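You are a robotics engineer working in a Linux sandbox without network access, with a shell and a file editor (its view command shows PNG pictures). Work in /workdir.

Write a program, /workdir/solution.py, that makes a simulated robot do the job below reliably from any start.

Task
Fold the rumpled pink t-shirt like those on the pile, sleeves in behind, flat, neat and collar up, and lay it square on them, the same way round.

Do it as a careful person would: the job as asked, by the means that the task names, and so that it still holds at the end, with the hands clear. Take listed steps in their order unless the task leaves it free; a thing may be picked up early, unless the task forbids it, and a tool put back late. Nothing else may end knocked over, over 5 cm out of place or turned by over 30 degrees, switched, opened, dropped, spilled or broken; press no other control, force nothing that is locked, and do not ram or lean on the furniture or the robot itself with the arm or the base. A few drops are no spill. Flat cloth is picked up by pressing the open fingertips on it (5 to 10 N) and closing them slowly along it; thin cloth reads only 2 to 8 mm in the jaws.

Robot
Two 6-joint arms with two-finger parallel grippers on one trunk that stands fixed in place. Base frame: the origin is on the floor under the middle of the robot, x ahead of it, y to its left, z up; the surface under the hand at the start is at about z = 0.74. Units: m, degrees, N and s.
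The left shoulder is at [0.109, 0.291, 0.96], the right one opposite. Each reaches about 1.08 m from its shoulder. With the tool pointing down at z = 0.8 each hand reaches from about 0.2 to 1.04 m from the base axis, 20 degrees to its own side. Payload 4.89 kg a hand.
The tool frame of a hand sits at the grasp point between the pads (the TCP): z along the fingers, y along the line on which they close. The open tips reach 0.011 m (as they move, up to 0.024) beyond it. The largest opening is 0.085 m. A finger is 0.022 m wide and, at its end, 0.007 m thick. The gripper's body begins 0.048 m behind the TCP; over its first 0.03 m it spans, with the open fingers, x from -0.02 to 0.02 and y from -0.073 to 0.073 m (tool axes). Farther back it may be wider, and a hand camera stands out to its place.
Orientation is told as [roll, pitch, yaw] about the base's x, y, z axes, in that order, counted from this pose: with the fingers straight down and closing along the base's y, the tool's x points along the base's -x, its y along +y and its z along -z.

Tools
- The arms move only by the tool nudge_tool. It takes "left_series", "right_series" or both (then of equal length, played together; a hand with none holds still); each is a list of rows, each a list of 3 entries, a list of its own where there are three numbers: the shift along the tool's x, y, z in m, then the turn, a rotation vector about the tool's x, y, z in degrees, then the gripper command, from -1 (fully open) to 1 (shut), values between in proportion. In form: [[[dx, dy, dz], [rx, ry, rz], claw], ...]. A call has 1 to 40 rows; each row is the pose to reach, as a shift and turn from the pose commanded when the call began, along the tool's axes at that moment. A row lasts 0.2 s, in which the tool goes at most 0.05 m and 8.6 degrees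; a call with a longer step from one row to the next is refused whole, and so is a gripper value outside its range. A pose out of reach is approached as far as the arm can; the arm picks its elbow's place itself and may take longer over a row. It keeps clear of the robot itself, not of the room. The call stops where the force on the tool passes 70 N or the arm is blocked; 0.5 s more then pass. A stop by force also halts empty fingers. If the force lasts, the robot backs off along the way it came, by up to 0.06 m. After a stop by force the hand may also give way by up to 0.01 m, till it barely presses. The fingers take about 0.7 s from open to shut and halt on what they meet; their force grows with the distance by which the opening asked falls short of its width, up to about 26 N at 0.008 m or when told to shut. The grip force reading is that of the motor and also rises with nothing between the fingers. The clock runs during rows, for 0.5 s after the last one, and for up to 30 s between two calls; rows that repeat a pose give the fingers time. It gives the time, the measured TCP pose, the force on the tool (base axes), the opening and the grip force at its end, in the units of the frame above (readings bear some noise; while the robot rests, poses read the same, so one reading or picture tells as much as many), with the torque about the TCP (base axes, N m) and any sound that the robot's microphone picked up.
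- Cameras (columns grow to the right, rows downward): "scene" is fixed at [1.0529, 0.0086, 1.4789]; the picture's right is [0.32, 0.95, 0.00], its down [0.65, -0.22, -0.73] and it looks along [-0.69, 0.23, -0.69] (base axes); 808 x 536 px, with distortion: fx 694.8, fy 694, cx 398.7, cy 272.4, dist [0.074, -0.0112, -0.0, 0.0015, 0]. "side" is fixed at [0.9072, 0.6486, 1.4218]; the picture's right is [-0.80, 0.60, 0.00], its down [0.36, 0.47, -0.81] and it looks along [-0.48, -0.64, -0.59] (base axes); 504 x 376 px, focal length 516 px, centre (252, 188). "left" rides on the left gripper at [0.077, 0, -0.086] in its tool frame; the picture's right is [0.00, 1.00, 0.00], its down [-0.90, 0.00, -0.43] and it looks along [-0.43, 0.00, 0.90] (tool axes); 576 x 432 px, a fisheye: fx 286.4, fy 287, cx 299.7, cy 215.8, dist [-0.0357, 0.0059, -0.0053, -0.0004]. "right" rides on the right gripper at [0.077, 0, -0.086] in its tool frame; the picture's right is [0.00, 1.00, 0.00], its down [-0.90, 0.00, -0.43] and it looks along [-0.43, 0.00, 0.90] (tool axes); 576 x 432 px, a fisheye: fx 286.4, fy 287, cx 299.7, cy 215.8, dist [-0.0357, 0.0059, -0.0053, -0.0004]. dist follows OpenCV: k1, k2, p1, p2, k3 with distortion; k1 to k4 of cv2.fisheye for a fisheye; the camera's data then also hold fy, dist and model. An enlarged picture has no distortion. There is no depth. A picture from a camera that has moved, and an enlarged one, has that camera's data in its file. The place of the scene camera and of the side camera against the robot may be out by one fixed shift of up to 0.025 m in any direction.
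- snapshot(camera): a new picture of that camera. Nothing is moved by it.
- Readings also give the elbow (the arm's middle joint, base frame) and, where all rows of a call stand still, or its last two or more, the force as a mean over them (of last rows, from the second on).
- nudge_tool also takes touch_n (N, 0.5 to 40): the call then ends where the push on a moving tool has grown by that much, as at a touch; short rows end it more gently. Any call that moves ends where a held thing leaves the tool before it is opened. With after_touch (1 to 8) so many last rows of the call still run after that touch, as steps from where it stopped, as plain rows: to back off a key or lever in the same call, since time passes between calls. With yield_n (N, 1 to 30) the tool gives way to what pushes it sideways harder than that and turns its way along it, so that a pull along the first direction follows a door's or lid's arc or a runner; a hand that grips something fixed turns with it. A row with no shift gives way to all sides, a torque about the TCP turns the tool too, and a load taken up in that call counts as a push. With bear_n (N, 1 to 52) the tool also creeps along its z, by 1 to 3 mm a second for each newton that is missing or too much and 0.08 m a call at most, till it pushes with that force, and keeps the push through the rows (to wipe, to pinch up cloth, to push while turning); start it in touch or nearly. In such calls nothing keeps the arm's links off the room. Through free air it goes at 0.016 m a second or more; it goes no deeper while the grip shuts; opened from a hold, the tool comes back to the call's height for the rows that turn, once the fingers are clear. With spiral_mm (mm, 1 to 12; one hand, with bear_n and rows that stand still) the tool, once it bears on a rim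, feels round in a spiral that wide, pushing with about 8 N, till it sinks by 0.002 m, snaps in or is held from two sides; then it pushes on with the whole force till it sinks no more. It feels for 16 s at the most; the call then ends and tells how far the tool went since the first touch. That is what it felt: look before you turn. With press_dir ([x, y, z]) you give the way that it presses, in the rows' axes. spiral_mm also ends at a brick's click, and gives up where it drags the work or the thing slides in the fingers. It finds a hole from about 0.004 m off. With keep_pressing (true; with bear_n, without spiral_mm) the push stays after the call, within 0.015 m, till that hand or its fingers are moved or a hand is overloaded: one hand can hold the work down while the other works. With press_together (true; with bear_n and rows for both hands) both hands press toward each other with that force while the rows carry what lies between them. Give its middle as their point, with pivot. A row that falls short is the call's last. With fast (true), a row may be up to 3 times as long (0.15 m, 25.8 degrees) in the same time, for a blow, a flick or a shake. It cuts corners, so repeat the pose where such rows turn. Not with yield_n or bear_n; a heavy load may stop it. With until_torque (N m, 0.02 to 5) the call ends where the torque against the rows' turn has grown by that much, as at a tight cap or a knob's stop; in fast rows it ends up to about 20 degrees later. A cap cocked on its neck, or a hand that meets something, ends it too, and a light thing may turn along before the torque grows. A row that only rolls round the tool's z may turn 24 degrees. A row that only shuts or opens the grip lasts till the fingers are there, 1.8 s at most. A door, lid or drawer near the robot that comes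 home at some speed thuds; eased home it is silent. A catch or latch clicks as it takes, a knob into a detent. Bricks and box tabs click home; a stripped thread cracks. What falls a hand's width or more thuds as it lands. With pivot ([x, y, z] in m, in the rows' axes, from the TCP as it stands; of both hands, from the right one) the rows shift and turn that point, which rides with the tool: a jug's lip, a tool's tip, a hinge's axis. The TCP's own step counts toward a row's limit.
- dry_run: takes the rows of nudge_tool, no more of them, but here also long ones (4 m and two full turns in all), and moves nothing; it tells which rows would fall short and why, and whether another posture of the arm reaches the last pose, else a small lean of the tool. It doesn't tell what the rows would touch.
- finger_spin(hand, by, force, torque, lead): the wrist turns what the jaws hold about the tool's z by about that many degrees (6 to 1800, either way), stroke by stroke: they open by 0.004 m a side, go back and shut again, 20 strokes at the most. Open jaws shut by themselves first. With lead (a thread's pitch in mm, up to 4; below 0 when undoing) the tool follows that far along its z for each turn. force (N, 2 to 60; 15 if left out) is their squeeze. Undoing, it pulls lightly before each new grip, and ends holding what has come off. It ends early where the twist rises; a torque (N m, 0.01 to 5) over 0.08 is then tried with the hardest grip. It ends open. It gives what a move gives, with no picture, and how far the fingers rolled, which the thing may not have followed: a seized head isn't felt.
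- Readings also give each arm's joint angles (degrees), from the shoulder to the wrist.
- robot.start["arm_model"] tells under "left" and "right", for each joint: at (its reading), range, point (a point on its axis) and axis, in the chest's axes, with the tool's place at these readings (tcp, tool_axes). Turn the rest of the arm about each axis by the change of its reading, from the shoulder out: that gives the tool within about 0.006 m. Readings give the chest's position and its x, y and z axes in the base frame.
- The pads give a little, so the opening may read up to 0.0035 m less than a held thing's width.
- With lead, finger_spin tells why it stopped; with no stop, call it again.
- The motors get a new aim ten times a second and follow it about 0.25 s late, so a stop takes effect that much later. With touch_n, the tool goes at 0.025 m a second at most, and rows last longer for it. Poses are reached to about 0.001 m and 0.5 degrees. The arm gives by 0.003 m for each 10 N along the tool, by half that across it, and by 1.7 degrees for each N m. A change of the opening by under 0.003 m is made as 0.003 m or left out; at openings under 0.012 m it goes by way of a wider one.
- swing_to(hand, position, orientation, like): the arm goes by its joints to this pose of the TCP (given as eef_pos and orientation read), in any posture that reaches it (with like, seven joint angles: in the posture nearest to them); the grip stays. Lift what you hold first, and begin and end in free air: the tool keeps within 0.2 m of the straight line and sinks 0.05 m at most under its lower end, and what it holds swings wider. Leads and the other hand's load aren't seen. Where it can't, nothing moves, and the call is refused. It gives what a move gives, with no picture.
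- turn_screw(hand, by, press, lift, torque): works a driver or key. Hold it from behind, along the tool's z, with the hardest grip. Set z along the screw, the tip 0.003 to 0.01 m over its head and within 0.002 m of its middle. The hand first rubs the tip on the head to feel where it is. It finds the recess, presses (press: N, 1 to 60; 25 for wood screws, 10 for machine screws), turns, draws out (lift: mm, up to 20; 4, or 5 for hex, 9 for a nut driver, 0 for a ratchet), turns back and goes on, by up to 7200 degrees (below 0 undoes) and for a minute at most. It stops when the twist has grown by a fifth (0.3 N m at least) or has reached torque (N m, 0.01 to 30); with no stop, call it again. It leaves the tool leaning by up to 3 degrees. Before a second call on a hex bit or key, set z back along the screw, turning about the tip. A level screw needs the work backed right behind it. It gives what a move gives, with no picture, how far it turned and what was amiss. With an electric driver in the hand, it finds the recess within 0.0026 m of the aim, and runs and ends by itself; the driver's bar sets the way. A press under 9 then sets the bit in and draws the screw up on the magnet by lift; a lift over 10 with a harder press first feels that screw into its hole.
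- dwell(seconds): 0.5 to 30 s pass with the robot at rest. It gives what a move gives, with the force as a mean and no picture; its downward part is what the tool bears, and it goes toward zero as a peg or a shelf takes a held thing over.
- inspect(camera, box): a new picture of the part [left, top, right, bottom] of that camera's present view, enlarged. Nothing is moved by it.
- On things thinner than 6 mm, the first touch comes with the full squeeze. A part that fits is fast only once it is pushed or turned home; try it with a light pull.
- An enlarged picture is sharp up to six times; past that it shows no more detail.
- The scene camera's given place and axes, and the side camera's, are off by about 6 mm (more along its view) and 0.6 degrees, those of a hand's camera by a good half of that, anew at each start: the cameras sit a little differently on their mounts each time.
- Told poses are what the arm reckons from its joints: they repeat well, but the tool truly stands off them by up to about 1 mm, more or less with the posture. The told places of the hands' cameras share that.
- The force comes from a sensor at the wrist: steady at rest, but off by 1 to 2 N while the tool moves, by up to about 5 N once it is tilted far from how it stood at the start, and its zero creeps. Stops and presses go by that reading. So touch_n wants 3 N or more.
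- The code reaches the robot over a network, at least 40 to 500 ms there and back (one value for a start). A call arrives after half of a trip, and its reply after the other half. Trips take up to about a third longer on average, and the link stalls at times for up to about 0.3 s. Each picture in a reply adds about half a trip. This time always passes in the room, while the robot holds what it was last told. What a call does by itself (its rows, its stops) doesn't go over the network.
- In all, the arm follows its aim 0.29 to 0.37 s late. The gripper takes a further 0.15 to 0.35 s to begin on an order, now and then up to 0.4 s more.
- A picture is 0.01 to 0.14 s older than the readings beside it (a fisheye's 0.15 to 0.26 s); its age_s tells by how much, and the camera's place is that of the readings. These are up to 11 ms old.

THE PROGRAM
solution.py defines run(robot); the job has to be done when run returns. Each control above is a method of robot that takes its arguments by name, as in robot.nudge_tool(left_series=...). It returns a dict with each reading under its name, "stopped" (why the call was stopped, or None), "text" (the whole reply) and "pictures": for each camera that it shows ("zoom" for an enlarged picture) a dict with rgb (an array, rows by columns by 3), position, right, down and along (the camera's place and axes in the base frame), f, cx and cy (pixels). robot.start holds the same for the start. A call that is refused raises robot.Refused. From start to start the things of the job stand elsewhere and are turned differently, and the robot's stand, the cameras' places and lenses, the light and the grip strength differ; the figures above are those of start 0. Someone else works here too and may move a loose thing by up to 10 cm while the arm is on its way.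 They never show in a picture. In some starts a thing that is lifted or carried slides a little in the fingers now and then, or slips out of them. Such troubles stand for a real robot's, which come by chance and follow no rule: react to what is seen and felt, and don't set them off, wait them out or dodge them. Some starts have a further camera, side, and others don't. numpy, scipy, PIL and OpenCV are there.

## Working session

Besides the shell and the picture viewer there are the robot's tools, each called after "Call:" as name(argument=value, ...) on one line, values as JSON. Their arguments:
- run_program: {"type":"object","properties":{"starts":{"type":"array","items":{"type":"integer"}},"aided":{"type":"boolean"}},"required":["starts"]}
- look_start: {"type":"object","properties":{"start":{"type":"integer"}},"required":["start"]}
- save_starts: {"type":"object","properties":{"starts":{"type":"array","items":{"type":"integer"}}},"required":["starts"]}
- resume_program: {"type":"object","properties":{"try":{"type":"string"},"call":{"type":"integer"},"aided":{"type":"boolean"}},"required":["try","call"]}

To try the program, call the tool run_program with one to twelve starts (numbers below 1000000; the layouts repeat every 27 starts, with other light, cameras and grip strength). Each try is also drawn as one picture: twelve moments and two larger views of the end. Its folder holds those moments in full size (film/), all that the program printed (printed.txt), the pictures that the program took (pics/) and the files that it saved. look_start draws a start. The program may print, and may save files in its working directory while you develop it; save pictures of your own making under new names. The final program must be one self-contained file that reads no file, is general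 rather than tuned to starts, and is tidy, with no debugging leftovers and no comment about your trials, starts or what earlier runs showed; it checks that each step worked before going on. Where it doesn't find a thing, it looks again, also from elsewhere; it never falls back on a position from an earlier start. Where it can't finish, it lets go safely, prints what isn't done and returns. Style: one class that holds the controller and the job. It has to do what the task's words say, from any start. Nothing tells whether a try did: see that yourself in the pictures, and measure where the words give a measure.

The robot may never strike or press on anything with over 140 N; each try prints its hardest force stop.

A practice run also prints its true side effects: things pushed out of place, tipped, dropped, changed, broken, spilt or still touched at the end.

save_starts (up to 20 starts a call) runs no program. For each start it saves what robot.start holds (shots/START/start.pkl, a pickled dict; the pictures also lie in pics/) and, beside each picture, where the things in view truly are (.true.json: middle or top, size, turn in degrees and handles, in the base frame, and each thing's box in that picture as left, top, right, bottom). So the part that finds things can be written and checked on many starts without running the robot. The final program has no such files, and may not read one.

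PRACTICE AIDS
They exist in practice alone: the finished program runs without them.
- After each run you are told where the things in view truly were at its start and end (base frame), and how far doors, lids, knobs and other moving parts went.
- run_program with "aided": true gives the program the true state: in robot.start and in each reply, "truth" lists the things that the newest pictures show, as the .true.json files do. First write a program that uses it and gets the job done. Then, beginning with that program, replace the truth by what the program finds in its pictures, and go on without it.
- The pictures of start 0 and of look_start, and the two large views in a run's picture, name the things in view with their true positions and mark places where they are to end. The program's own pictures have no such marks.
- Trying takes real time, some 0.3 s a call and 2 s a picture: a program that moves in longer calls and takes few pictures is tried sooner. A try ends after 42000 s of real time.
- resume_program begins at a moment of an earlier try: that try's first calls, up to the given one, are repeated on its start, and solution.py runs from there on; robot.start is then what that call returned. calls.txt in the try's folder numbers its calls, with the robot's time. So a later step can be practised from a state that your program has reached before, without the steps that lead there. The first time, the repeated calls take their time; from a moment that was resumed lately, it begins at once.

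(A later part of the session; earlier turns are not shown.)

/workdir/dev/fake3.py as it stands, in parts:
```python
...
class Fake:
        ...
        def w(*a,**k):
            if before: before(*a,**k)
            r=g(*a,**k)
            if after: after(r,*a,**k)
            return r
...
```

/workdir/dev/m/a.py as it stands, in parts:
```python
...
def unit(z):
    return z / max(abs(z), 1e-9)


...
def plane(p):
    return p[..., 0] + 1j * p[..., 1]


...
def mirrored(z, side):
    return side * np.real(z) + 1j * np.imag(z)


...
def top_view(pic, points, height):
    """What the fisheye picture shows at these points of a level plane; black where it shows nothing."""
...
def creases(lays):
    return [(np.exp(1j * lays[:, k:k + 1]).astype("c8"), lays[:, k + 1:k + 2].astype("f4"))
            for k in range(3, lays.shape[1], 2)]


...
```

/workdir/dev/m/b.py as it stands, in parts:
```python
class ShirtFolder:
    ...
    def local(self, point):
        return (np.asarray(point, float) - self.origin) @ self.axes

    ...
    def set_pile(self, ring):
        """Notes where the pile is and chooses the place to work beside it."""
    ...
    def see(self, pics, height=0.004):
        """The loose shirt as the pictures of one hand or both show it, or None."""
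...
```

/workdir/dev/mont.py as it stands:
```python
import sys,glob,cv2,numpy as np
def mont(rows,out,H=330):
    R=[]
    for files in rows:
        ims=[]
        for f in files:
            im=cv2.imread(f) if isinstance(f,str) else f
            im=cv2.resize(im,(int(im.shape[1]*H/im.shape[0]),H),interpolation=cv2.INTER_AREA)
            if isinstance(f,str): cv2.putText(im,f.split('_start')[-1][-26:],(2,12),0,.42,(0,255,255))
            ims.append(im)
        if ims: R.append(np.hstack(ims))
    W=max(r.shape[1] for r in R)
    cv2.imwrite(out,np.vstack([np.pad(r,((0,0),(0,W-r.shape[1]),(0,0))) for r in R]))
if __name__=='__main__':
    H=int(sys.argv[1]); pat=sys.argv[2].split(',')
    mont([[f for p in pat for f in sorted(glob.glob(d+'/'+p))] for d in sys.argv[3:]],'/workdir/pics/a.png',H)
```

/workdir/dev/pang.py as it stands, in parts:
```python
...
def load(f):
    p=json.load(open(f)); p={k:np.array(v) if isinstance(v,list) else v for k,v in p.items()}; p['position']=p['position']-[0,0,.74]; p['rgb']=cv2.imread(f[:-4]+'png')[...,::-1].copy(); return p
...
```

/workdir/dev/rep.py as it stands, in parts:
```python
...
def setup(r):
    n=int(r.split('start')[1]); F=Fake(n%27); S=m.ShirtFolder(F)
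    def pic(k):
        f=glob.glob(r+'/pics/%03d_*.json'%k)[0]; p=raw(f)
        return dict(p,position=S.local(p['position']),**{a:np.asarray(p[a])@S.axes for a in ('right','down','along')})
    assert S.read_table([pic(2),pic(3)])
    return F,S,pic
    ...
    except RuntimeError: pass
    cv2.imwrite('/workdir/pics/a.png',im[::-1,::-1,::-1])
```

```bash
cd /workdir && cat > dev/sides.py <<'E'
"""Where the side creases lie at each moment."""
import sys,pickle; sys.path.insert(0,'/workdir/dev')
from rep import *
from multiprocessing import Pool
R=pickle.load(open('dev/shear.pkl','rb'))
LV=(.03,.09,.15,.21,.27,.31,.35)
def one(d):
    r=d['r']; F,S,pic=setup(r); S.set_pile(d['b'].ring); o,ac=d['o'],d['ac']
    allk=sorted(int(f.split('/')[-1][:3]) for f in glob.glob(r+'/pics/*.json'))
    out=dict(r=r,n=d['n'],o=o,ac=ac,ks=d['ks'],mids=[],robot=m.plane(S.local([0,0,0])))
    S.see({0:pic(d['ks'][0]),1:pic(d['ks'][0]+1)})
    for i,side in enumerate((-1,1)):
        mid=[k for k in allk if d['ks'][i]+1<k<d['ks'][i+1]]
        def prof(ring):
            h=m.mirrored((ring-o)/ac,side); return [1000*h[abs(h.imag-l)<.006].real.max(initial=0) for l in LV]
        if len(mid)!=1: return None
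        hand=int(bool(glob.glob(r+'/pics/%03d_right.json'%mid[0]))); out['mids'].append(mid[0])
        out[side]=dict(hand=hand,before=prof(d['rings'][i]),mid=prof(S.see({hand:pic(mid[0])}).ring),after=prof(d['rings'][i+1]),end=prof(d['rings'][2]))
    return out
if __name__=='__main__':
    T=[t for t in Pool(2).map(one,R) if t]; pickle.dump(T,open('dev/sides.pkl','wb'))
    f=lambda x:' '.join('%3.0f'%v for v in x)
    for side in (-1,1):
        print('side',side,'levels',LV)
        for t in sorted(T,key=lambda t:t[side]['end'][3]):
            s=t[side]; p=t['o']-t['robot']; print(t['r'][5:8],'%6d L%2d'%(t['n'],t['n']%27),'hem %.2f %5.2f'%(p.real,p.imag),'far',s['hand'],'| mid',f(s['mid']),'| after',f(s['after']),'| end',f(s['end'][1::2]))
E
python3 dev/sides.py
```

```text
side -1 levels (0.03, 0.09, 0.15, 0.21, 0.27, 0.31, 0.35)
020  74747 L11 hem 0.83 -0.15 far 1 | mid  77  76  72  75  81  84  96 | after  74  68  60  59  66  71  76 | end  66  59  71
029 676820 L11 hem 0.82 -0.17 far 1 | mid  88  85  81  74  84  89 106 | after  68  79  67  54  64  72  78 | end  79  64  86
019 419979 L21 hem 0.99  0.07 far 1 | mid  71  75  77  79  83  85  98 | after  69  69  67  63  71  75  80 | end  71  65  77
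018 275276 L11 hem 0.82 -0.17 far 1 | mid  90  83  78  77  80  84  97 | after  82  79  63  63  70  75  80 | end  81  65  77
030 921993 L24 hem 0.87  0.07 far 1 | mid  79  84  86  89  91  94 114 | after  50  56  59  65  67  70  72 | end  56  66  72
022 353028 L 3 hem 0.83 -0.08 far 1 | mid  40  83  80  72  81  91  98 | after  52  81  76  66  67  77  84 | end  79  66  79
028  84702 L 3 hem 0.83 -0.08 far 1 | mid  72  73  72  70  79  87  90 | after  74  73  70  64  71  79  84 | end  73  66  79
029 729997 L25 hem 0.82  0.02 far 1 | mid  84  89  91  97  98 102 106 | after  62  63  65  69  70  72  76 | end  61  67  72
030 271800 L18 hem 0.82 -0.13 far 1 | mid  78  76  73  69  81  86  90 | after  80  78  73  67  77  84  88 | end  78  69  88
030 924119 L17 hem 0.93 -0.16 far 1 | mid  75  77  74  79  86  89 102 | after  73  69  62  65  70  75  77 | end  67  69  79
022 818207 L26 hem 0.88  0.03 far 1 | mid  82  81  80  87  94 101 109 | after  82  73  66  67  74  81  83 | end  71  69  81
028 323448 L15 hem 1.03  0.09 far 1 | mid  66  68  65  66  71  76  80 | after  67  67  64  66  72  77  82 | end  67  69  81
019 822511 L10 hem 0.98  0.09 far 1 | mid  77  77  74  78  86  91  98 | after  75  73  66  67  74  77  80 | end  73  71  81
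020 294544 L 1 hem 0.93  0.15 far 1 | mid  79  88  84  88  92  94  99 | after  59  66  70  70  76  78  81 | end  69  72  79
020 206607 L 3 hem 0.81 -0.08 far 1 | mid  72  74  78  79  85  90  97 | after  68  72  72  71  75  80  87 | end  72  73  82
020 606370 L 4 hem 0.93 -0.16 far 1 | mid  77  76  73  76  83  87  89 | after  74  72  71  73  81  85  89 | end  72  74  85
022 503452 L10 hem 0.97  0.09 far 1 | mid  78  82  82  85  88  94  98 | after  68  72  72  75  78  84  88 | end  72  75  84
019 863034 L 6 hem 0.88  0.01 far 1 | mid  78  79  77  81  89  92  94 | after  79  75  73  73  81  85  90 | end  73  75  85
028  84702 L 3 hem 0.82 -0.04 far 1 | mid  83  87  88  93  96  99 105 | after  81  79  78  75  81  85  87 | end  77  75  85
018 275497 L16 hem 0.68  0.39 far 1 | mid  65  66  71  75  82  85  84 | after  69  68  73  75  80  83  82 | end  68  76  89
020 159721 L16 hem 0.69  0.43 far 1 | mid  84  83  80  82  90  93  99 | after  84  79  73  73  79  81  85 | end  77  76  83
028 678348 L 0 hem 0.88  0.09 far 1 | mid  80  73  72  75  79  82  84 | after  80  73  72  75  79  82  84 | end  69  77  84
029 273146 L14 hem 1.03 -0.02 far 1 | mid  71  74  77  80  85  90  92 | after  71  72  73  76  81  84  86 | end  72  78  86
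022 167958 L18 hem 0.83 -0.15 far 1 | mid  90  84  78  78  84  88  88 | after  88  82  78  74  78  84  86 | end  84  78  86
030 169162 L 7 hem 0.88 -0.01 far 1 | mid  85  82  78  82  90  94 100 | after  83  78  68  72  79  84  86 | end  78  78  90
030 578585 L 2 hem 0.98  0.01 far 1 | mid  82  85  86  93  92  94  99 | after  64  71  74  77  80  84  87 | end  71  79  86
020 326705 L 5 hem 0.83 -0.03 far 1 | mid  71  77  81  87  92  96  99 | after  65  73  75  79  82  86  89 | end  71  79  86
020 746727 L15 hem 1.02  0.07 far 1 | mid  88  89  90  93  94  96 103 | after  68  73  74  79  80  84  87 | end  73  79  86
028 309243 L12 hem 0.88  0.09 far 1 | mid  80  87  88  91  96  99 104 | after  66  73  76  79  82  85  86 | end  69  79  87
030 271800 L18 hem 0.82 -0.15 far 1 | mid  83  87  90  98 102 107 110 | after  65  69  78  82  84  87  90 | end  67  80  89
029 149575 L22 hem 0.82  0.00 far 1 | mid  83  88  91  95  98 100 103 | after  77  78  75  80  82  84  87 | end  76  81  84
029 629821 L19 hem 0.93  0.11 far 1 | mid  72  76  79  81  85  85  88 | after  72  78  81  81  85  87  90 | end  76  81  85
022 275396 L23 hem 0.93  0.08 far 1 | mid  74  77  78  82  85  88  94 | after  70  73  76  80  83  86  88 | end  73  82  90
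028 384635 L20 hem 0.88  0.09 far 1 | mid  74  77  84  88  91  93  98 | after  68  73  76  82  85  87  88 | end  75  82  87
019 149669 L 8 hem 0.89  0.10 far 1 | mid  72  77  82  88  91  95  96 | after  70  73  78  82  85  87  88 | end  71  82  87
029 861114 L 3 hem 0.83 -0.06 far 1 | mid  81  85  85  88  92  94  96 | after  77  77  76  76  81  82  84 | end  81  82  88
028 786680 L 8 hem 0.88  0.09 far 1 | mid  85  88  92  96 101 104 106 | after  71  76  78  82  85  88  90 | end  74  82  88
029 292434 L24 hem 0.88  0.08 far 1 | mid  86  92  95  99 103 106 109 | after  72  78  81  85  89  92  95 | end  80  83  92
022  68794 L25 hem 0.83  0.01 far 1 | mid  87  91  93  97  99 103 106 | after  79  81  83  83  83  84  86 | end  83  83  86
030 578585 L 2 hem 0.98  0.02 far 1 | mid  89  93  95  97 103 105 107 | after  75  76  78  79  80  80  79 | end  84  83  86
020 486758 L 2 hem 0.98  0.01 far 1 | mid  83  89  89  93  97  99 104 | after  73  77  79  82  85  89  92 | end  75  83  89
018 361413 L18 hem 0.83 -0.13 far 1 | mid  87  86  85  86  89  91  92 | after  83  80  79  80  83  88  92 | end  78  84  90
030 583702 L16 hem 0.68  0.40 far 1 | mid  73  75  80  86  86  88  88 | after  71  73  78  82  84  86  88 | end  75  84  86
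022 114875 L17 hem 0.93 -0.16 far 1 | mid  76  80  82  82  84  86  85 | after  78  80  84  86  86  87  87 | end  82  84  85
018 917826 L15 hem 1.02  0.09 far 1 | mid  87  87  86  90  93  95  97 | after  81  82  81  83  88  89  91 | end  82  84  90
019 236181 L12 hem 0.89  0.10 far 1 | mid  95  94  97  97 101 103 107 | after  82  83  83  83  84  86  88 | end  83  85  87
022 240397 L16 hem 0.68  0.39 far 1 | mid  94 100 104 107 111 113 114 | after  84  85  86  86  86  87  88 | end  80  85  87
018 912441 L 3 hem 0.82 -0.06 far 1 | mid  76  84  86  93  97 102 105 | after  63  72  78  83  87  90  91 | end  76  85  90
030 236720 L11 hem 0.82 -0.18 far 1 | mid  75  79  86  89  90  92  93 | after  73  77  82  85  88  90  91 | end  75  85  90
018 176716 L 1 hem 0.93  0.15 far 1 | mid  82  88  91  93  97  99 101 | after  82  84  83  85  85  87  88 | end  83  85  85
019 475834 L13 hem 0.94  0.03 far 1 | mid  77  80  84  84  87  89  93 | after  71  74  78  82  85  87  91 | end  72  86  91
029 202521 L21 hem 0.97  0.08 far 1 | mid  77  81  82  84  89  90  93 | after  75  78  80  82  87  88  92 | end  79  86  90
020 206607 L 3 hem 0.82 -0.08 far 1 | mid  77  82  86  90  92  93  95 | after  71  78  80  82  86  87  91 | end  78  86  91
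030 573089 L14 hem 1.03  0.02 far 1 | mid  82  89  91  94  97  96  98 | after  80  83  85  87  88  90  91 | end  83  86  90
018 912441 L 3 hem 0.82 -0.07 far 1 | mid  82  88  89  94  95  96 101 | after  77  78  81  82  83  82  85 | end  72  86  90
028 765304 L16 hem 0.67  0.41 far 1 | mid  80  83  85  89  93  95  96 | after  80  81  82  85  88  91  90 | end  83  86  91
020 755177 L14 hem 1.03  0.00 far 1 | mid  73  80  88  91  95  95  97 | after  75  82  84  87  89  89  89 | end  80  87  89
018 635118 L24 hem 0.87  0.08 far 1 | mid  89  92  94  99  99 102 103 | after  83  86  84  85  85  86  87 | end  86  87  86
019 426546 L 0 hem 0.88  0.10 far 1 | mid  88  93  96 100 103 106 109 | after  83  85  84  87  88  89  89 | end  83  87  89
022 456324 L24 hem 0.87  0.09 far 1 | mid  77  84  85  87  90  93  94 | after  75  82  83  85  88  91  92 | end  82  87  93
028 765304 L16 hem 0.68  0.39 far 1 | mid  76  83  86  89  97  98 102 | after  76  83  84  86  89  90  90 | end  81  88  92
029 761488 L 7 hem 0.87 -0.02 far 1 | mid  88  92  94  96  99 100 105 | after  82  84  84  84  85  84  85 | end  86  88  88
028 695020 L13 hem 0.93  0.04 far 1 | mid  75  80  83  90  95 102 106 | after  79  78  77  80  83  88  90 | end  80  88  90
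029 729997 L25 hem 0.82  0.04 far 1 | mid  89  91  95  98 100 102 104 | after  83  86  85  84  85  86  88 | end  85  88  89
018 294046 L16 hem 0.68  0.40 far 1 | mid  85  89  95  96 100 101 103 | after  85  87  87  85  86  85  86 | end  85  89  91
019 510344 L17 hem 0.93 -0.15 far 1 | mid  84  86  88  93  91  91  91 | after  84  86  88  91  91  91  91 | end  80  89  93
020 209700 L18 hem 0.82 -0.14 far 1 | mid  80  82  87  92  92  93  94 | after  78  80  85  88  90  90  90 | end  82  89  90
020 159721 L16 hem 0.68  0.38 far 1 | mid  81  82  85  89  92  94  96 | after  81  84  85  89  90  92  93 | end  82  89  92
019 684729 L 9 hem 0.83 -0.01 far 1 | mid  79  87  89  91  94  95  97 | after  81  87  89  91  91  93  95 | end  85  89  93
018 609145 L25 hem 0.83  0.01 far 1 | mid  89  95 101 105 109 113 116 | after  83  85  87  85  87  88  88 | end  87  89  93
019 101488 L22 hem 0.83 -0.01 far 1 | mid  81  88  92  93  99  99 100 | after  79  84  88  89  91  93  90 | end  82  89  91
019 684729 L 9 hem 0.82 -0.03 far 1 | mid  81  87  89  91  96  99 100 | after  79  81  81  81  86  87  86 | end  85  89  91
020 248339 L20 hem 0.87  0.08 far 1 | mid  79  83  86  86  89  90  90 | after  80  85  87  88  91  92  93 | end  85  90  93
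029 731024 L26 hem 0.88  0.04 far 1 | mid  80  90  93  95  98  98 100 | after  82  87  89  90  90  92  92 | end  87  90  90
022 592251 L 6 hem 0.87 -0.00 far 1 | mid  80  84  89  92  93  94  98 | after  82  86  87  90  91  92  92 | end  84  90  90
018 684266 L 5 hem 0.82 -0.02 far 1 | mid  83  84  91  94  99 101 103 | after  81  82  85  86  87  87  87 | end  86  90  91
028 149483 L11 hem 0.82 -0.17 far 1 | mid  88  90  93  94  96  99 100 | after  86  89  87  90  88  91  92 | end  87  90  91
028 890807 L23 hem 0.93  0.07 far 1 | mid  86  91  97  98 100 101 103 | after  82  85  89  90  90  91  93 | end  83  90  91
019 522577 L19 hem 0.92  0.10 far 1 | mid  86  90  92  94  96 100 101 | after  84  86  88  90  92  93  93 | end  86  90  93
020 396214 L16 hem 0.68  0.41 far 1 | mid  83  85  88  93  93  94  97 | after  81  84  86  90  91  92  93 | end  82  91  94
030 751982 L 5 hem 0.82 -0.04 far 1 | mid  85  88  90  93  93  94  95 | after  85  88  88  91  89  90  91 | end  88  91  92
022 638613 L 9 hem 0.83 -0.02 far 1 | mid  91  94  94  95  98 100 101 | after  89  90  90  89  89  89  90 | end  92  91  92
019 667123 L 7 hem 0.87 -0.03 far 1 | mid  86  94 100  97  99 102 103 | after  84  88  90  91  91  94  95 | end  84  91  92
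018 395402 L14 hem 1.02  0.00 far 1 | mid  84  90  93  95  99 100 101 | after  85  88  90  92  93  92  93 | end  88  92  92
022 437054 L 5 hem 0.82 -0.03 far 1 | mid  81  84  89  92  93  94  96 | after  85  88  90  91  93  94  96 | end  84  92  94
029 494264 L 2 hem 0.97  0.01 far 1 | mid  76  83  88  93  92  93  92 | after  80  86  88  91  92  93  95 | end  86  92  95
022 638613 L 9 hem 0.83 -0.03 far 1 | mid  89  90  93  95  96  98  96 | after  89  90  89  91  90  90  90 | end  92  93  94
029 315963 L 9 hem 0.82 -0.03 far 1 | mid  91  93  96  99  99 101 102 | after  91  91  90  89  90  91  90 | end  91  93  91
019 522577 L19 hem 0.93  0.09 far 1 | mid  88  91  93  94  98  98 101 | after  82  85  87  88  90  92  93 | end  81  94  96
028 688150 L 1 hem 0.92  0.14 far 1 | mid  81  86  91  96  97  98  99 | after  83  87  91  94  94  96  96 | end  89  95  97
side 1 levels (0.03, 0.09, 0.15, 0.21, 0.27, 0.31, 0.35)
029 729997 L25 hem 0.82  0.04 far 0 | mid  75  78  74  71  84  94 111 | after  49  51  48  55  66  74  81 | end  51  55  74
018 912441 L 3 hem 0.82 -0.07 far 0 | mid  75  72  65  56  73  80  93 | after  79  76  69  56  65  72  81 | end  76  56  72
019 522577 L19 hem 0.93  0.09 far 0 | mid  77  77  72  66  83  92 100 | after  79  77  69  60  75  80  84 | end  77  60  80
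030 271800 L18 hem 0.82 -0.15 far 0 | mid  56  60  61  63  62  75  81 | after  61  64  67  67  66  78  85 | end  64  67  78
028 890807 L23 hem 0.93  0.07 far 0 | mid  70  73  77  82  84  91  97 | after  60  63  69  72  76  81  85 | end  63  72  81
019 236181 L12 hem 0.89  0.10 far 0 | mid  60  65  70  73  82  89  92 | after  64  67  70  73  82  87  90 | end  67  73  87
029 292434 L24 hem 0.88  0.08 far 0 | mid  54  61  63  69  74  81  88 | after  60  67  73  73  78  85  91 | end  67  73  85
022  68794 L25 hem 0.83  0.01 far 0 | mid  77  83  87  87  92  93 104 | after  59  65  69  73  76  81  86 | end  65  73  81
020 486758 L 2 hem 0.98  0.01 far 0 | mid  78  84  86  87  91  96 103 | after  67  72  74  75  81  84  87 | end  72  75  84
020 206607 L 3 hem 0.81 -0.08 far 0 | mid  76  81  79  83  91  94  99 | after  82  81  75  75  81  84  87 | end  81  75  84
029 629821 L19 hem 0.93  0.11 far 0 | mid  60  66  71  73  79  87  93 | after  64  72  73  75  81  89  95 | end  72  75  89
028 149483 L11 hem 0.82 -0.17 far 0 | mid  68  70  72  74  78  83  84 | after  72  72  74  76  80  85  87 | end  72  76  85
018 294046 L16 hem 0.68  0.40 far 1 | mid  91  96 100 105 109 116 125 | after  59  66  74  76  79  80  83 | end  66  76  80
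030 751982 L 5 hem 0.82 -0.04 far 0 | mid  71  76  82  86  89  96  99 | after  65  70  74  78  81  84  89 | end  70  78  84
020 396214 L16 hem 0.68  0.41 far 1 | mid  69  71  74  82  85  90  93 | after  67  71  74  78  81  86  89 | end  71  78  86
029 676820 L11 hem 0.82 -0.17 far 0 | mid  83  87  94  96  99 103 106 | after  76  81  81  78  77  81  82 | end  81  78  81
028 678348 L 0 hem 0.88  0.09 far 0 | mid  78  81  82  79  81  90  96 | after  82  83  84  79  77  84  88 | end  83  79  84
019 667123 L 7 hem 0.87 -0.03 far 0 | mid  72  73  69  69  77  84  87 | after  80  83  79  79  85  90  93 | end  83  79  90
028 309243 L12 hem 0.88  0.09 far 0 | mid  70  73  72  73  82  89  92 | after  76  77  78  79  84  89  92 | end  77  79  89
022 818207 L26 hem 0.88  0.03 far 0 | mid  70  75  78  79  82  87  91 | after  70  75  78  79  80  85  89 | end  75  79  85
018 635118 L24 hem 0.87  0.08 far 0 | mid  77  82  86  90  95 102 107 | after  57  66  74  80  83  86  91 | end  66  80  86
030 921993 L24 hem 0.87  0.07 far 0 | mid  64  72  75  79  82  88  93 | after  66  72  77  80  83  87  92 | end  72  80  87
020  74747 L11 hem 0.83 -0.15 far 0 | mid  75  82  84  86  90  95  99 | after  75  79  78  80  84  87  89 | end  79  80  87
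018 361413 L18 hem 0.83 -0.13 far 0 | mid  78  84  85  88  89  94 100 | after  76  80  81  80  83  86  92 | end  80  80  86
022 275396 L23 hem 0.93  0.08 far 0 | mid  70  79  82  82  87  94  98 | after  74  79  78  80  85  88  92 | end  79  80  88
022 456324 L24 hem 0.87  0.09 far 0 | mid  69  74  80  81  80  85  88 | after  69  76  77  81  82  85  88 | end  76  81  85
020 159721 L16 hem 0.69  0.43 far 1 | mid  79  81  82  83  88  93  96 | after  77  81  80  81  83  86  88 | end  81  81  86
022 638613 L 9 hem 0.83 -0.02 far 0 | mid  76  81  86  90  91  95  99 | after  72  77  78  82  85  89  89 | end  77  82  89
030 236720 L11 hem 0.82 -0.18 far 0 | mid  78  81  82  83  85  91  95 | after  78  79  80  82  83  89  91 | end  79  82  89
022 167958 L18 hem 0.83 -0.15 far 0 | mid  72  76  80  82  84  88  92 | after  70  76  78  82  84  88  92 | end  76  82  88
028 688150 L 1 hem 0.92  0.14 far 0 | mid  67  74  77  80  81  87  89 | after  71  76  77  82  85  89  91 | end  76  82  89
019 475834 L13 hem 0.94  0.03 far 0 | mid  71  76  78  80  85  91  95 | after  77  80  80  82  85  87  89 | end  80  82  87
028 786680 L 8 hem 0.88  0.09 far 0 | mid  72  75  79  83  84  88  93 | after  74  77  81  83  86  88  91 | end  77  83  88
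020 248339 L20 hem 0.87  0.08 far 0 | mid  80  85  88  91  92  96 100 | after  78  79  82  83  86  88  92 | end  79  83  88
019 419979 L21 hem 0.99  0.07 far 0 | mid  73  77  79  84  86  93  98 | after  73  77  79  83  84  89  90 | end  77  83  89
030 271800 L18 hem 0.82 -0.13 far 0 | mid  72  80  82  85  89  94 100 | after  74  80  82  83  85  86  87 | end  80  83  86
029 729997 L25 hem 0.82  0.02 far 0 | mid  72  79  81  83  88  94  98 | after  76  79  81  83  86  90  92 | end  79  83  90
022 240397 L16 hem 0.68  0.39 far 1 | mid  71  76  81  84  87  89  88 | after  71  76  81  84  87  89  90 | end  76  84  89
030 578585 L 2 hem 0.98  0.02 far 0 | mid  86  88  89  90  94  97 103 | after  76  79  81  84  87  91  95 | end  79  84  91
020 159721 L16 hem 0.68  0.38 far 1 | mid  84  87  91  90  94  98  98 | after  76  79  81  84  85  88  90 | end  79  84  88
028  84702 L 3 hem 0.82 -0.04 far 0 | mid  74  79  83  84  89  95  97 | after  74  81  85  84  87  91  92 | end  81  84  91
022 353028 L 3 hem 0.83 -0.08 far 0 | mid  76  83  86  92  93  98 104 | after  78  83  84  84  83  86  88 | end  83  84  86
022 503452 L10 hem 0.97  0.09 far 0 | mid  85  91  95 100 100 107 109 | after  79  79  83  84  86  88  87 | end  79  84  88
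018 684266 L 5 hem 0.82 -0.02 far 0 | mid  82  85  88  90  93  95  99 | after  80  80  81  84  85  87  89 | end  80  84  87
030 169162 L 7 hem 0.88 -0.01 far 0 | mid  78  83  87  88  88  93  99 | after  73  81  83  84  84  87  89 | end  81  84  87
028 765304 L16 hem 0.68  0.39 far 1 | mid  80  89  94  99  99 106 112 | after  76  81  82  85  83  86  86 | end  81  85  86
029 861114 L 3 hem 0.83 -0.06 far 0 | mid  80  89  91  93  96 101 103 | after  78  81  85  85  86  89  89 | end  81  85  89
018 917826 L15 hem 1.02  0.09 far 0 | mid  73  75  83  87  88  90  94 | after  74  79  83  85  86  87  88 | end  79  85  87
029 731024 L26 hem 0.88  0.04 far 0 | mid  75  80  84  87  90  95  95 | after  77  82  84  85  88  91  91 | end  82  85  91
020 746727 L15 hem 1.02  0.07 far 0 | mid  76  79  82  83  84  88  89 | after  78  81  84  85  90  92  93 | end  81  85  92
022 437054 L 5 hem 0.82 -0.03 far 0 | mid  87  91  92  93  94  96  98 | after  83  85  86  85  86  88  90 | end  85  85  88
028 765304 L16 hem 0.67  0.41 far 1 | mid  87  90  89  92  93  95  98 | after  79  82  83  86  89  93  96 | end  82  86  93
019 863034 L 6 hem 0.88  0.01 far 0 | mid  84  86  86  90  93  98 101 | after  84  86  86  86  87  90  92 | end  86  86  90
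018 609145 L25 hem 0.83  0.01 far 0 | mid  86  89  91  96  96 100 105 | after  82  86  86  86  85  86  87 | end  86  86  86
029 149575 L22 hem 0.82  0.00 far 0 | mid  86  90  95  96  98 102 106 | after  82  84  85  86  86  88  90 | end  84  86  88
029 494264 L 2 hem 0.97  0.01 far 0 | mid  89  94  94  96  93  96  98 | after  81  84  85  86  87  88  90 | end  84  86  88
019 822511 L10 hem 0.98  0.09 far 0 | mid  76  81  85  87  89  92  94 | after  77  81  83  86  89  90  93 | end  81  86  90
022 114875 L17 hem 0.93 -0.16 far 0 | mid  76  84  86  88  91  94  95 | after  76  82  84  86  91  94  95 | end  82  86  94
020 206607 L 3 hem 0.82 -0.08 far 0 | mid  89  91  93  96  97 101 104 | after  85  87  87  87  85  85  84 | end  87  87  85
019 101488 L22 hem 0.83 -0.01 far 0 | mid  77  78  82  87  85  88  88 | after  77  80  82  87  85  90  90 | end  80  87  90
020 606370 L 4 hem 0.93 -0.16 far 0 | mid  80  83  84  87  88  90  92 | after  80  85  86  87  88  90  93 | end  85  87  90
018 275276 L11 hem 0.82 -0.17 far 0 | mid  77  78  82  84  88  92  93 | after  81  82  86  87  90  92  91 | end  82  87  92
020 755177 L14 hem 1.03  0.00 far 0 | mid  79  84  90  92  93  97  99 | after  81  84  86  88  89  89  89 | end  84  88  89
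019 684729 L 9 hem 0.83 -0.01 far 0 | mid  76  82  86  88  90  94  96 | after  76  82  86  88  90  92  93 | end  82  88  92
019 426546 L 0 hem 0.88  0.10 far 0 | mid  75  78  85  87  89  91  92 | after  75  80  85  88  91  94  94 | end  80  88  94
020 326705 L 5 hem 0.83 -0.03 far 0 | mid  85  89  92  92  94  97 100 | after  85  85  90  88  90  93  93 | end  85  88  93
022 638613 L 9 hem 0.83 -0.03 far 0 | mid  76  86  89  90  93  97  97 | after  80  84  87  88  89  91  89 | end  84  88  91
030 583702 L16 hem 0.68  0.40 far 1 | mid  83  87  92  96  96 100 104 | after  85  85  84  88  86  88  90 | end  85  88  88
028  84702 L 3 hem 0.83 -0.08 far 0 | mid  76  81  91  96  99 102 102 | after  76  81  87  88  89  88  88 | end  81  88  88
029 761488 L 7 hem 0.87 -0.02 far 0 | mid  76  78  84  89  91  96  96 | after  78  82  84  89  91  94  95 | end  82  89  94
019 522577 L19 hem 0.92  0.10 far 0 | mid  77  85  89  91  93  97 100 | after  81  87  89  89  91  91  92 | end  87  89  91
018 275497 L16 hem 0.68  0.39 far 1 | mid  89  94  95 101 102 105 108 | after  87  88  89  89  86  87  86 | end  88  89  87
019 684729 L 9 hem 0.82 -0.03 far 0 | mid  79  87  89  95  95 101 102 | after  79  85  87  89  91  92  92 | end  85  89  92
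029 315963 L 9 hem 0.82 -0.03 far 0 | mid  84  87  90  95  97 100 100 | after  84  85  86  89  91  92  92 | end  85  89  92
018 176716 L 1 hem 0.93  0.15 far 0 | mid  82  83  85  88  90  95  95 | after  82  85  87  90  92  93  95 | end  85  90  93
020 209700 L18 hem 0.82 -0.14 far 0 | mid  85  89  90  93  93  98 101 | after  89  90  90  90  89  92  91 | end  90  90  92
022 592251 L 6 hem 0.87 -0.00 far 0 | mid  87  88  93  96  95 100 104 | after  87  88  91  90  91  94  91 | end  88  90  94
019 149669 L 8 hem 0.89  0.10 far 0 | mid  86  91  93  94  96 100 104 | after  86  89  91  90  91  94  94 | end  89  90  94
028 695020 L13 hem 0.93  0.04 far 0 | mid  78  80  85  88  89  92  94 | after  82  84  89  90  89  92  92 | end  84  90  92
028 384635 L20 hem 0.88  0.09 far 0 | mid  88  95  96  94  95  97 100 | after  90  91  92  90  91  91  94 | end  91  90  91
018 395402 L14 hem 1.02  0.00 far 0 | mid  86  89  88  91  92  94  95 | after  88  91  90  91  94  96  95 | end  91  91  96
020 294544 L 1 hem 0.93  0.15 far 0 | mid  83  89  89  93  93  97  99 | after  83  87  89  91  91  93  95 | end  87  91  93
030 573089 L14 hem 1.03  0.02 far 0 | mid  90  90  91  95  98 101 103 | after  88  88  89  91  92  95  95 | end  88  91  95
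030 924119 L17 hem 0.93 -0.16 far 0 | mid  92  95  98 103 104 107 110 | after  86  89  90  91  90  91  88 | end  89  91  91
019 510344 L17 hem 0.93 -0.15 far 0 | mid  82  84  90  95  95  97  99 | after  82  86  90  91  91  93  93 | end  86  91  93
030 578585 L 2 hem 0.98  0.01 far 0 | mid  83  88  92  94  95  98  97 | after  85  88  89  91  91  92  93 | end  88  91  92
018 912441 L 3 hem 0.82 -0.06 far 0 | mid  83  86  88  91  91  92  91 | after  85  88  90  91  91  92  93 | end  88  91  92
029 202521 L21 hem 0.97  0.08 far 0 | mid  86  86  88  90  91  94  96 | after  85  86  88  92  93  94  96 | end  86  92  94
029 273146 L14 hem 1.03 -0.02 far 0 | mid  82  87  87  88  89  92  94 | after  88  91  93  92  93  95  96 | end  91  92  95
028 323448 L15 hem 1.03  0.09 far 0 | mid  88  97  99 103 100 100 103 | after  88  93  94  93  92  94  95 | end  93  93  94
```

```bash
cd /workdir && cat > dev/dent.py <<'E'
"""Sleeves before their fold, with the grip, for dented and straight creases."""
import sys,pickle; sys.path.insert(0,'/workdir/dev')
from rep import *
from mont import mont
T=pickle.load(open('dev/sides.pkl','rb')); R={(d['r'],d['ks'][0]):d for d in pickle.load(open('dev/shear.pkl','rb'))}
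C=[]
for t in T:
    for i,side in enumerate((-1,1)):
        p=t[side]['mid']; dent=(p[1]*.14+p[6]*.12)/.26-p[3]
        C.append((dent,t,i,side))
C.sort(key=lambda c:-c[0])
def draw(dent,t,i,side,stage):
    d=R[t['r'],t['ks'][0]]; F,S,pic=setup(t['r']); o,ac=t['o'],t['ac']
    k=(t['ks'][i]+(side<0),t['mids'][i],t['ks'][i+1]+(side<0))[stage]
    u,v=np.mgrid[.47:-.03:-.001,-.12+.16*(stage==0):.14+.16*(stage==0):.001]; z=v+1j*u
    im=m.top_view(pic(k),o+m.mirrored(z,side)*ac,.004).astype('f4')
    gr=im[...,1]; gr=np.clip(128+3*(gr-cv2.GaussianBlur(gr,(0,0),25)),0,255); im=np.dstack([gr]*3).astype('u1').copy()
    px=lambda w:(int((w.real-v.min())*1000),int((.47-w.imag)*1000))
    cv2.polylines(im,[np.array([px(w) for w in (m.HEM,m.ARMPIT,m.CUFF,m.TIP,m.SHOULDER,m.COLLAR,m.NECK)])],False,(0,255,0),1) if stage==0 else cv2.line(im,px(m.HEM_CREASE),px(m.TOP_CREASE),(0,255,0),1)
    h=m.mirrored((d['rings'][i]-o)/ac,side); sl=h[(h.real>.16)&(h.imag>.2)]; tip=sl[np.argmin(abs(sl-m.SHOULDER-.105*m.unit(m.TIP-m.SHOULDER))-.5*sl.real)]
    if stage==0: cv2.circle(im,px(tip),4,(0,0,255),-1)
    cv2.putText(im,'%d L%d s%d %.0f'%(t['n'],t['n']%27,side,dent),(2,490),0,.5,(0,255,255)); return im
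if __name__=='__main__':
    a,b,st=map(int,sys.argv[1:4]); sel=C[a:b:st]
    print(np.round(np.percentile([c[0] for c in C],[10,25,50,75,90,95])))
    mont([[draw(*c,s) for c in sel] for s in (0,1,2)],'/workdir/pics/a.png',440)
E
python3 dev/dent.py 0 8 1; cp pics/a.png pics/b.png; python3 dev/dent.py 8 16 1; cp pics/a.png pics/c.png;  python3 dev/dent.py 70 174 13
```

```text
[-2. -0.  1.  4.  7. 10.]
[-2. -0.  1.  4.  7. 10.]
[-2. -0.  1.  4.  7. 10.]
```

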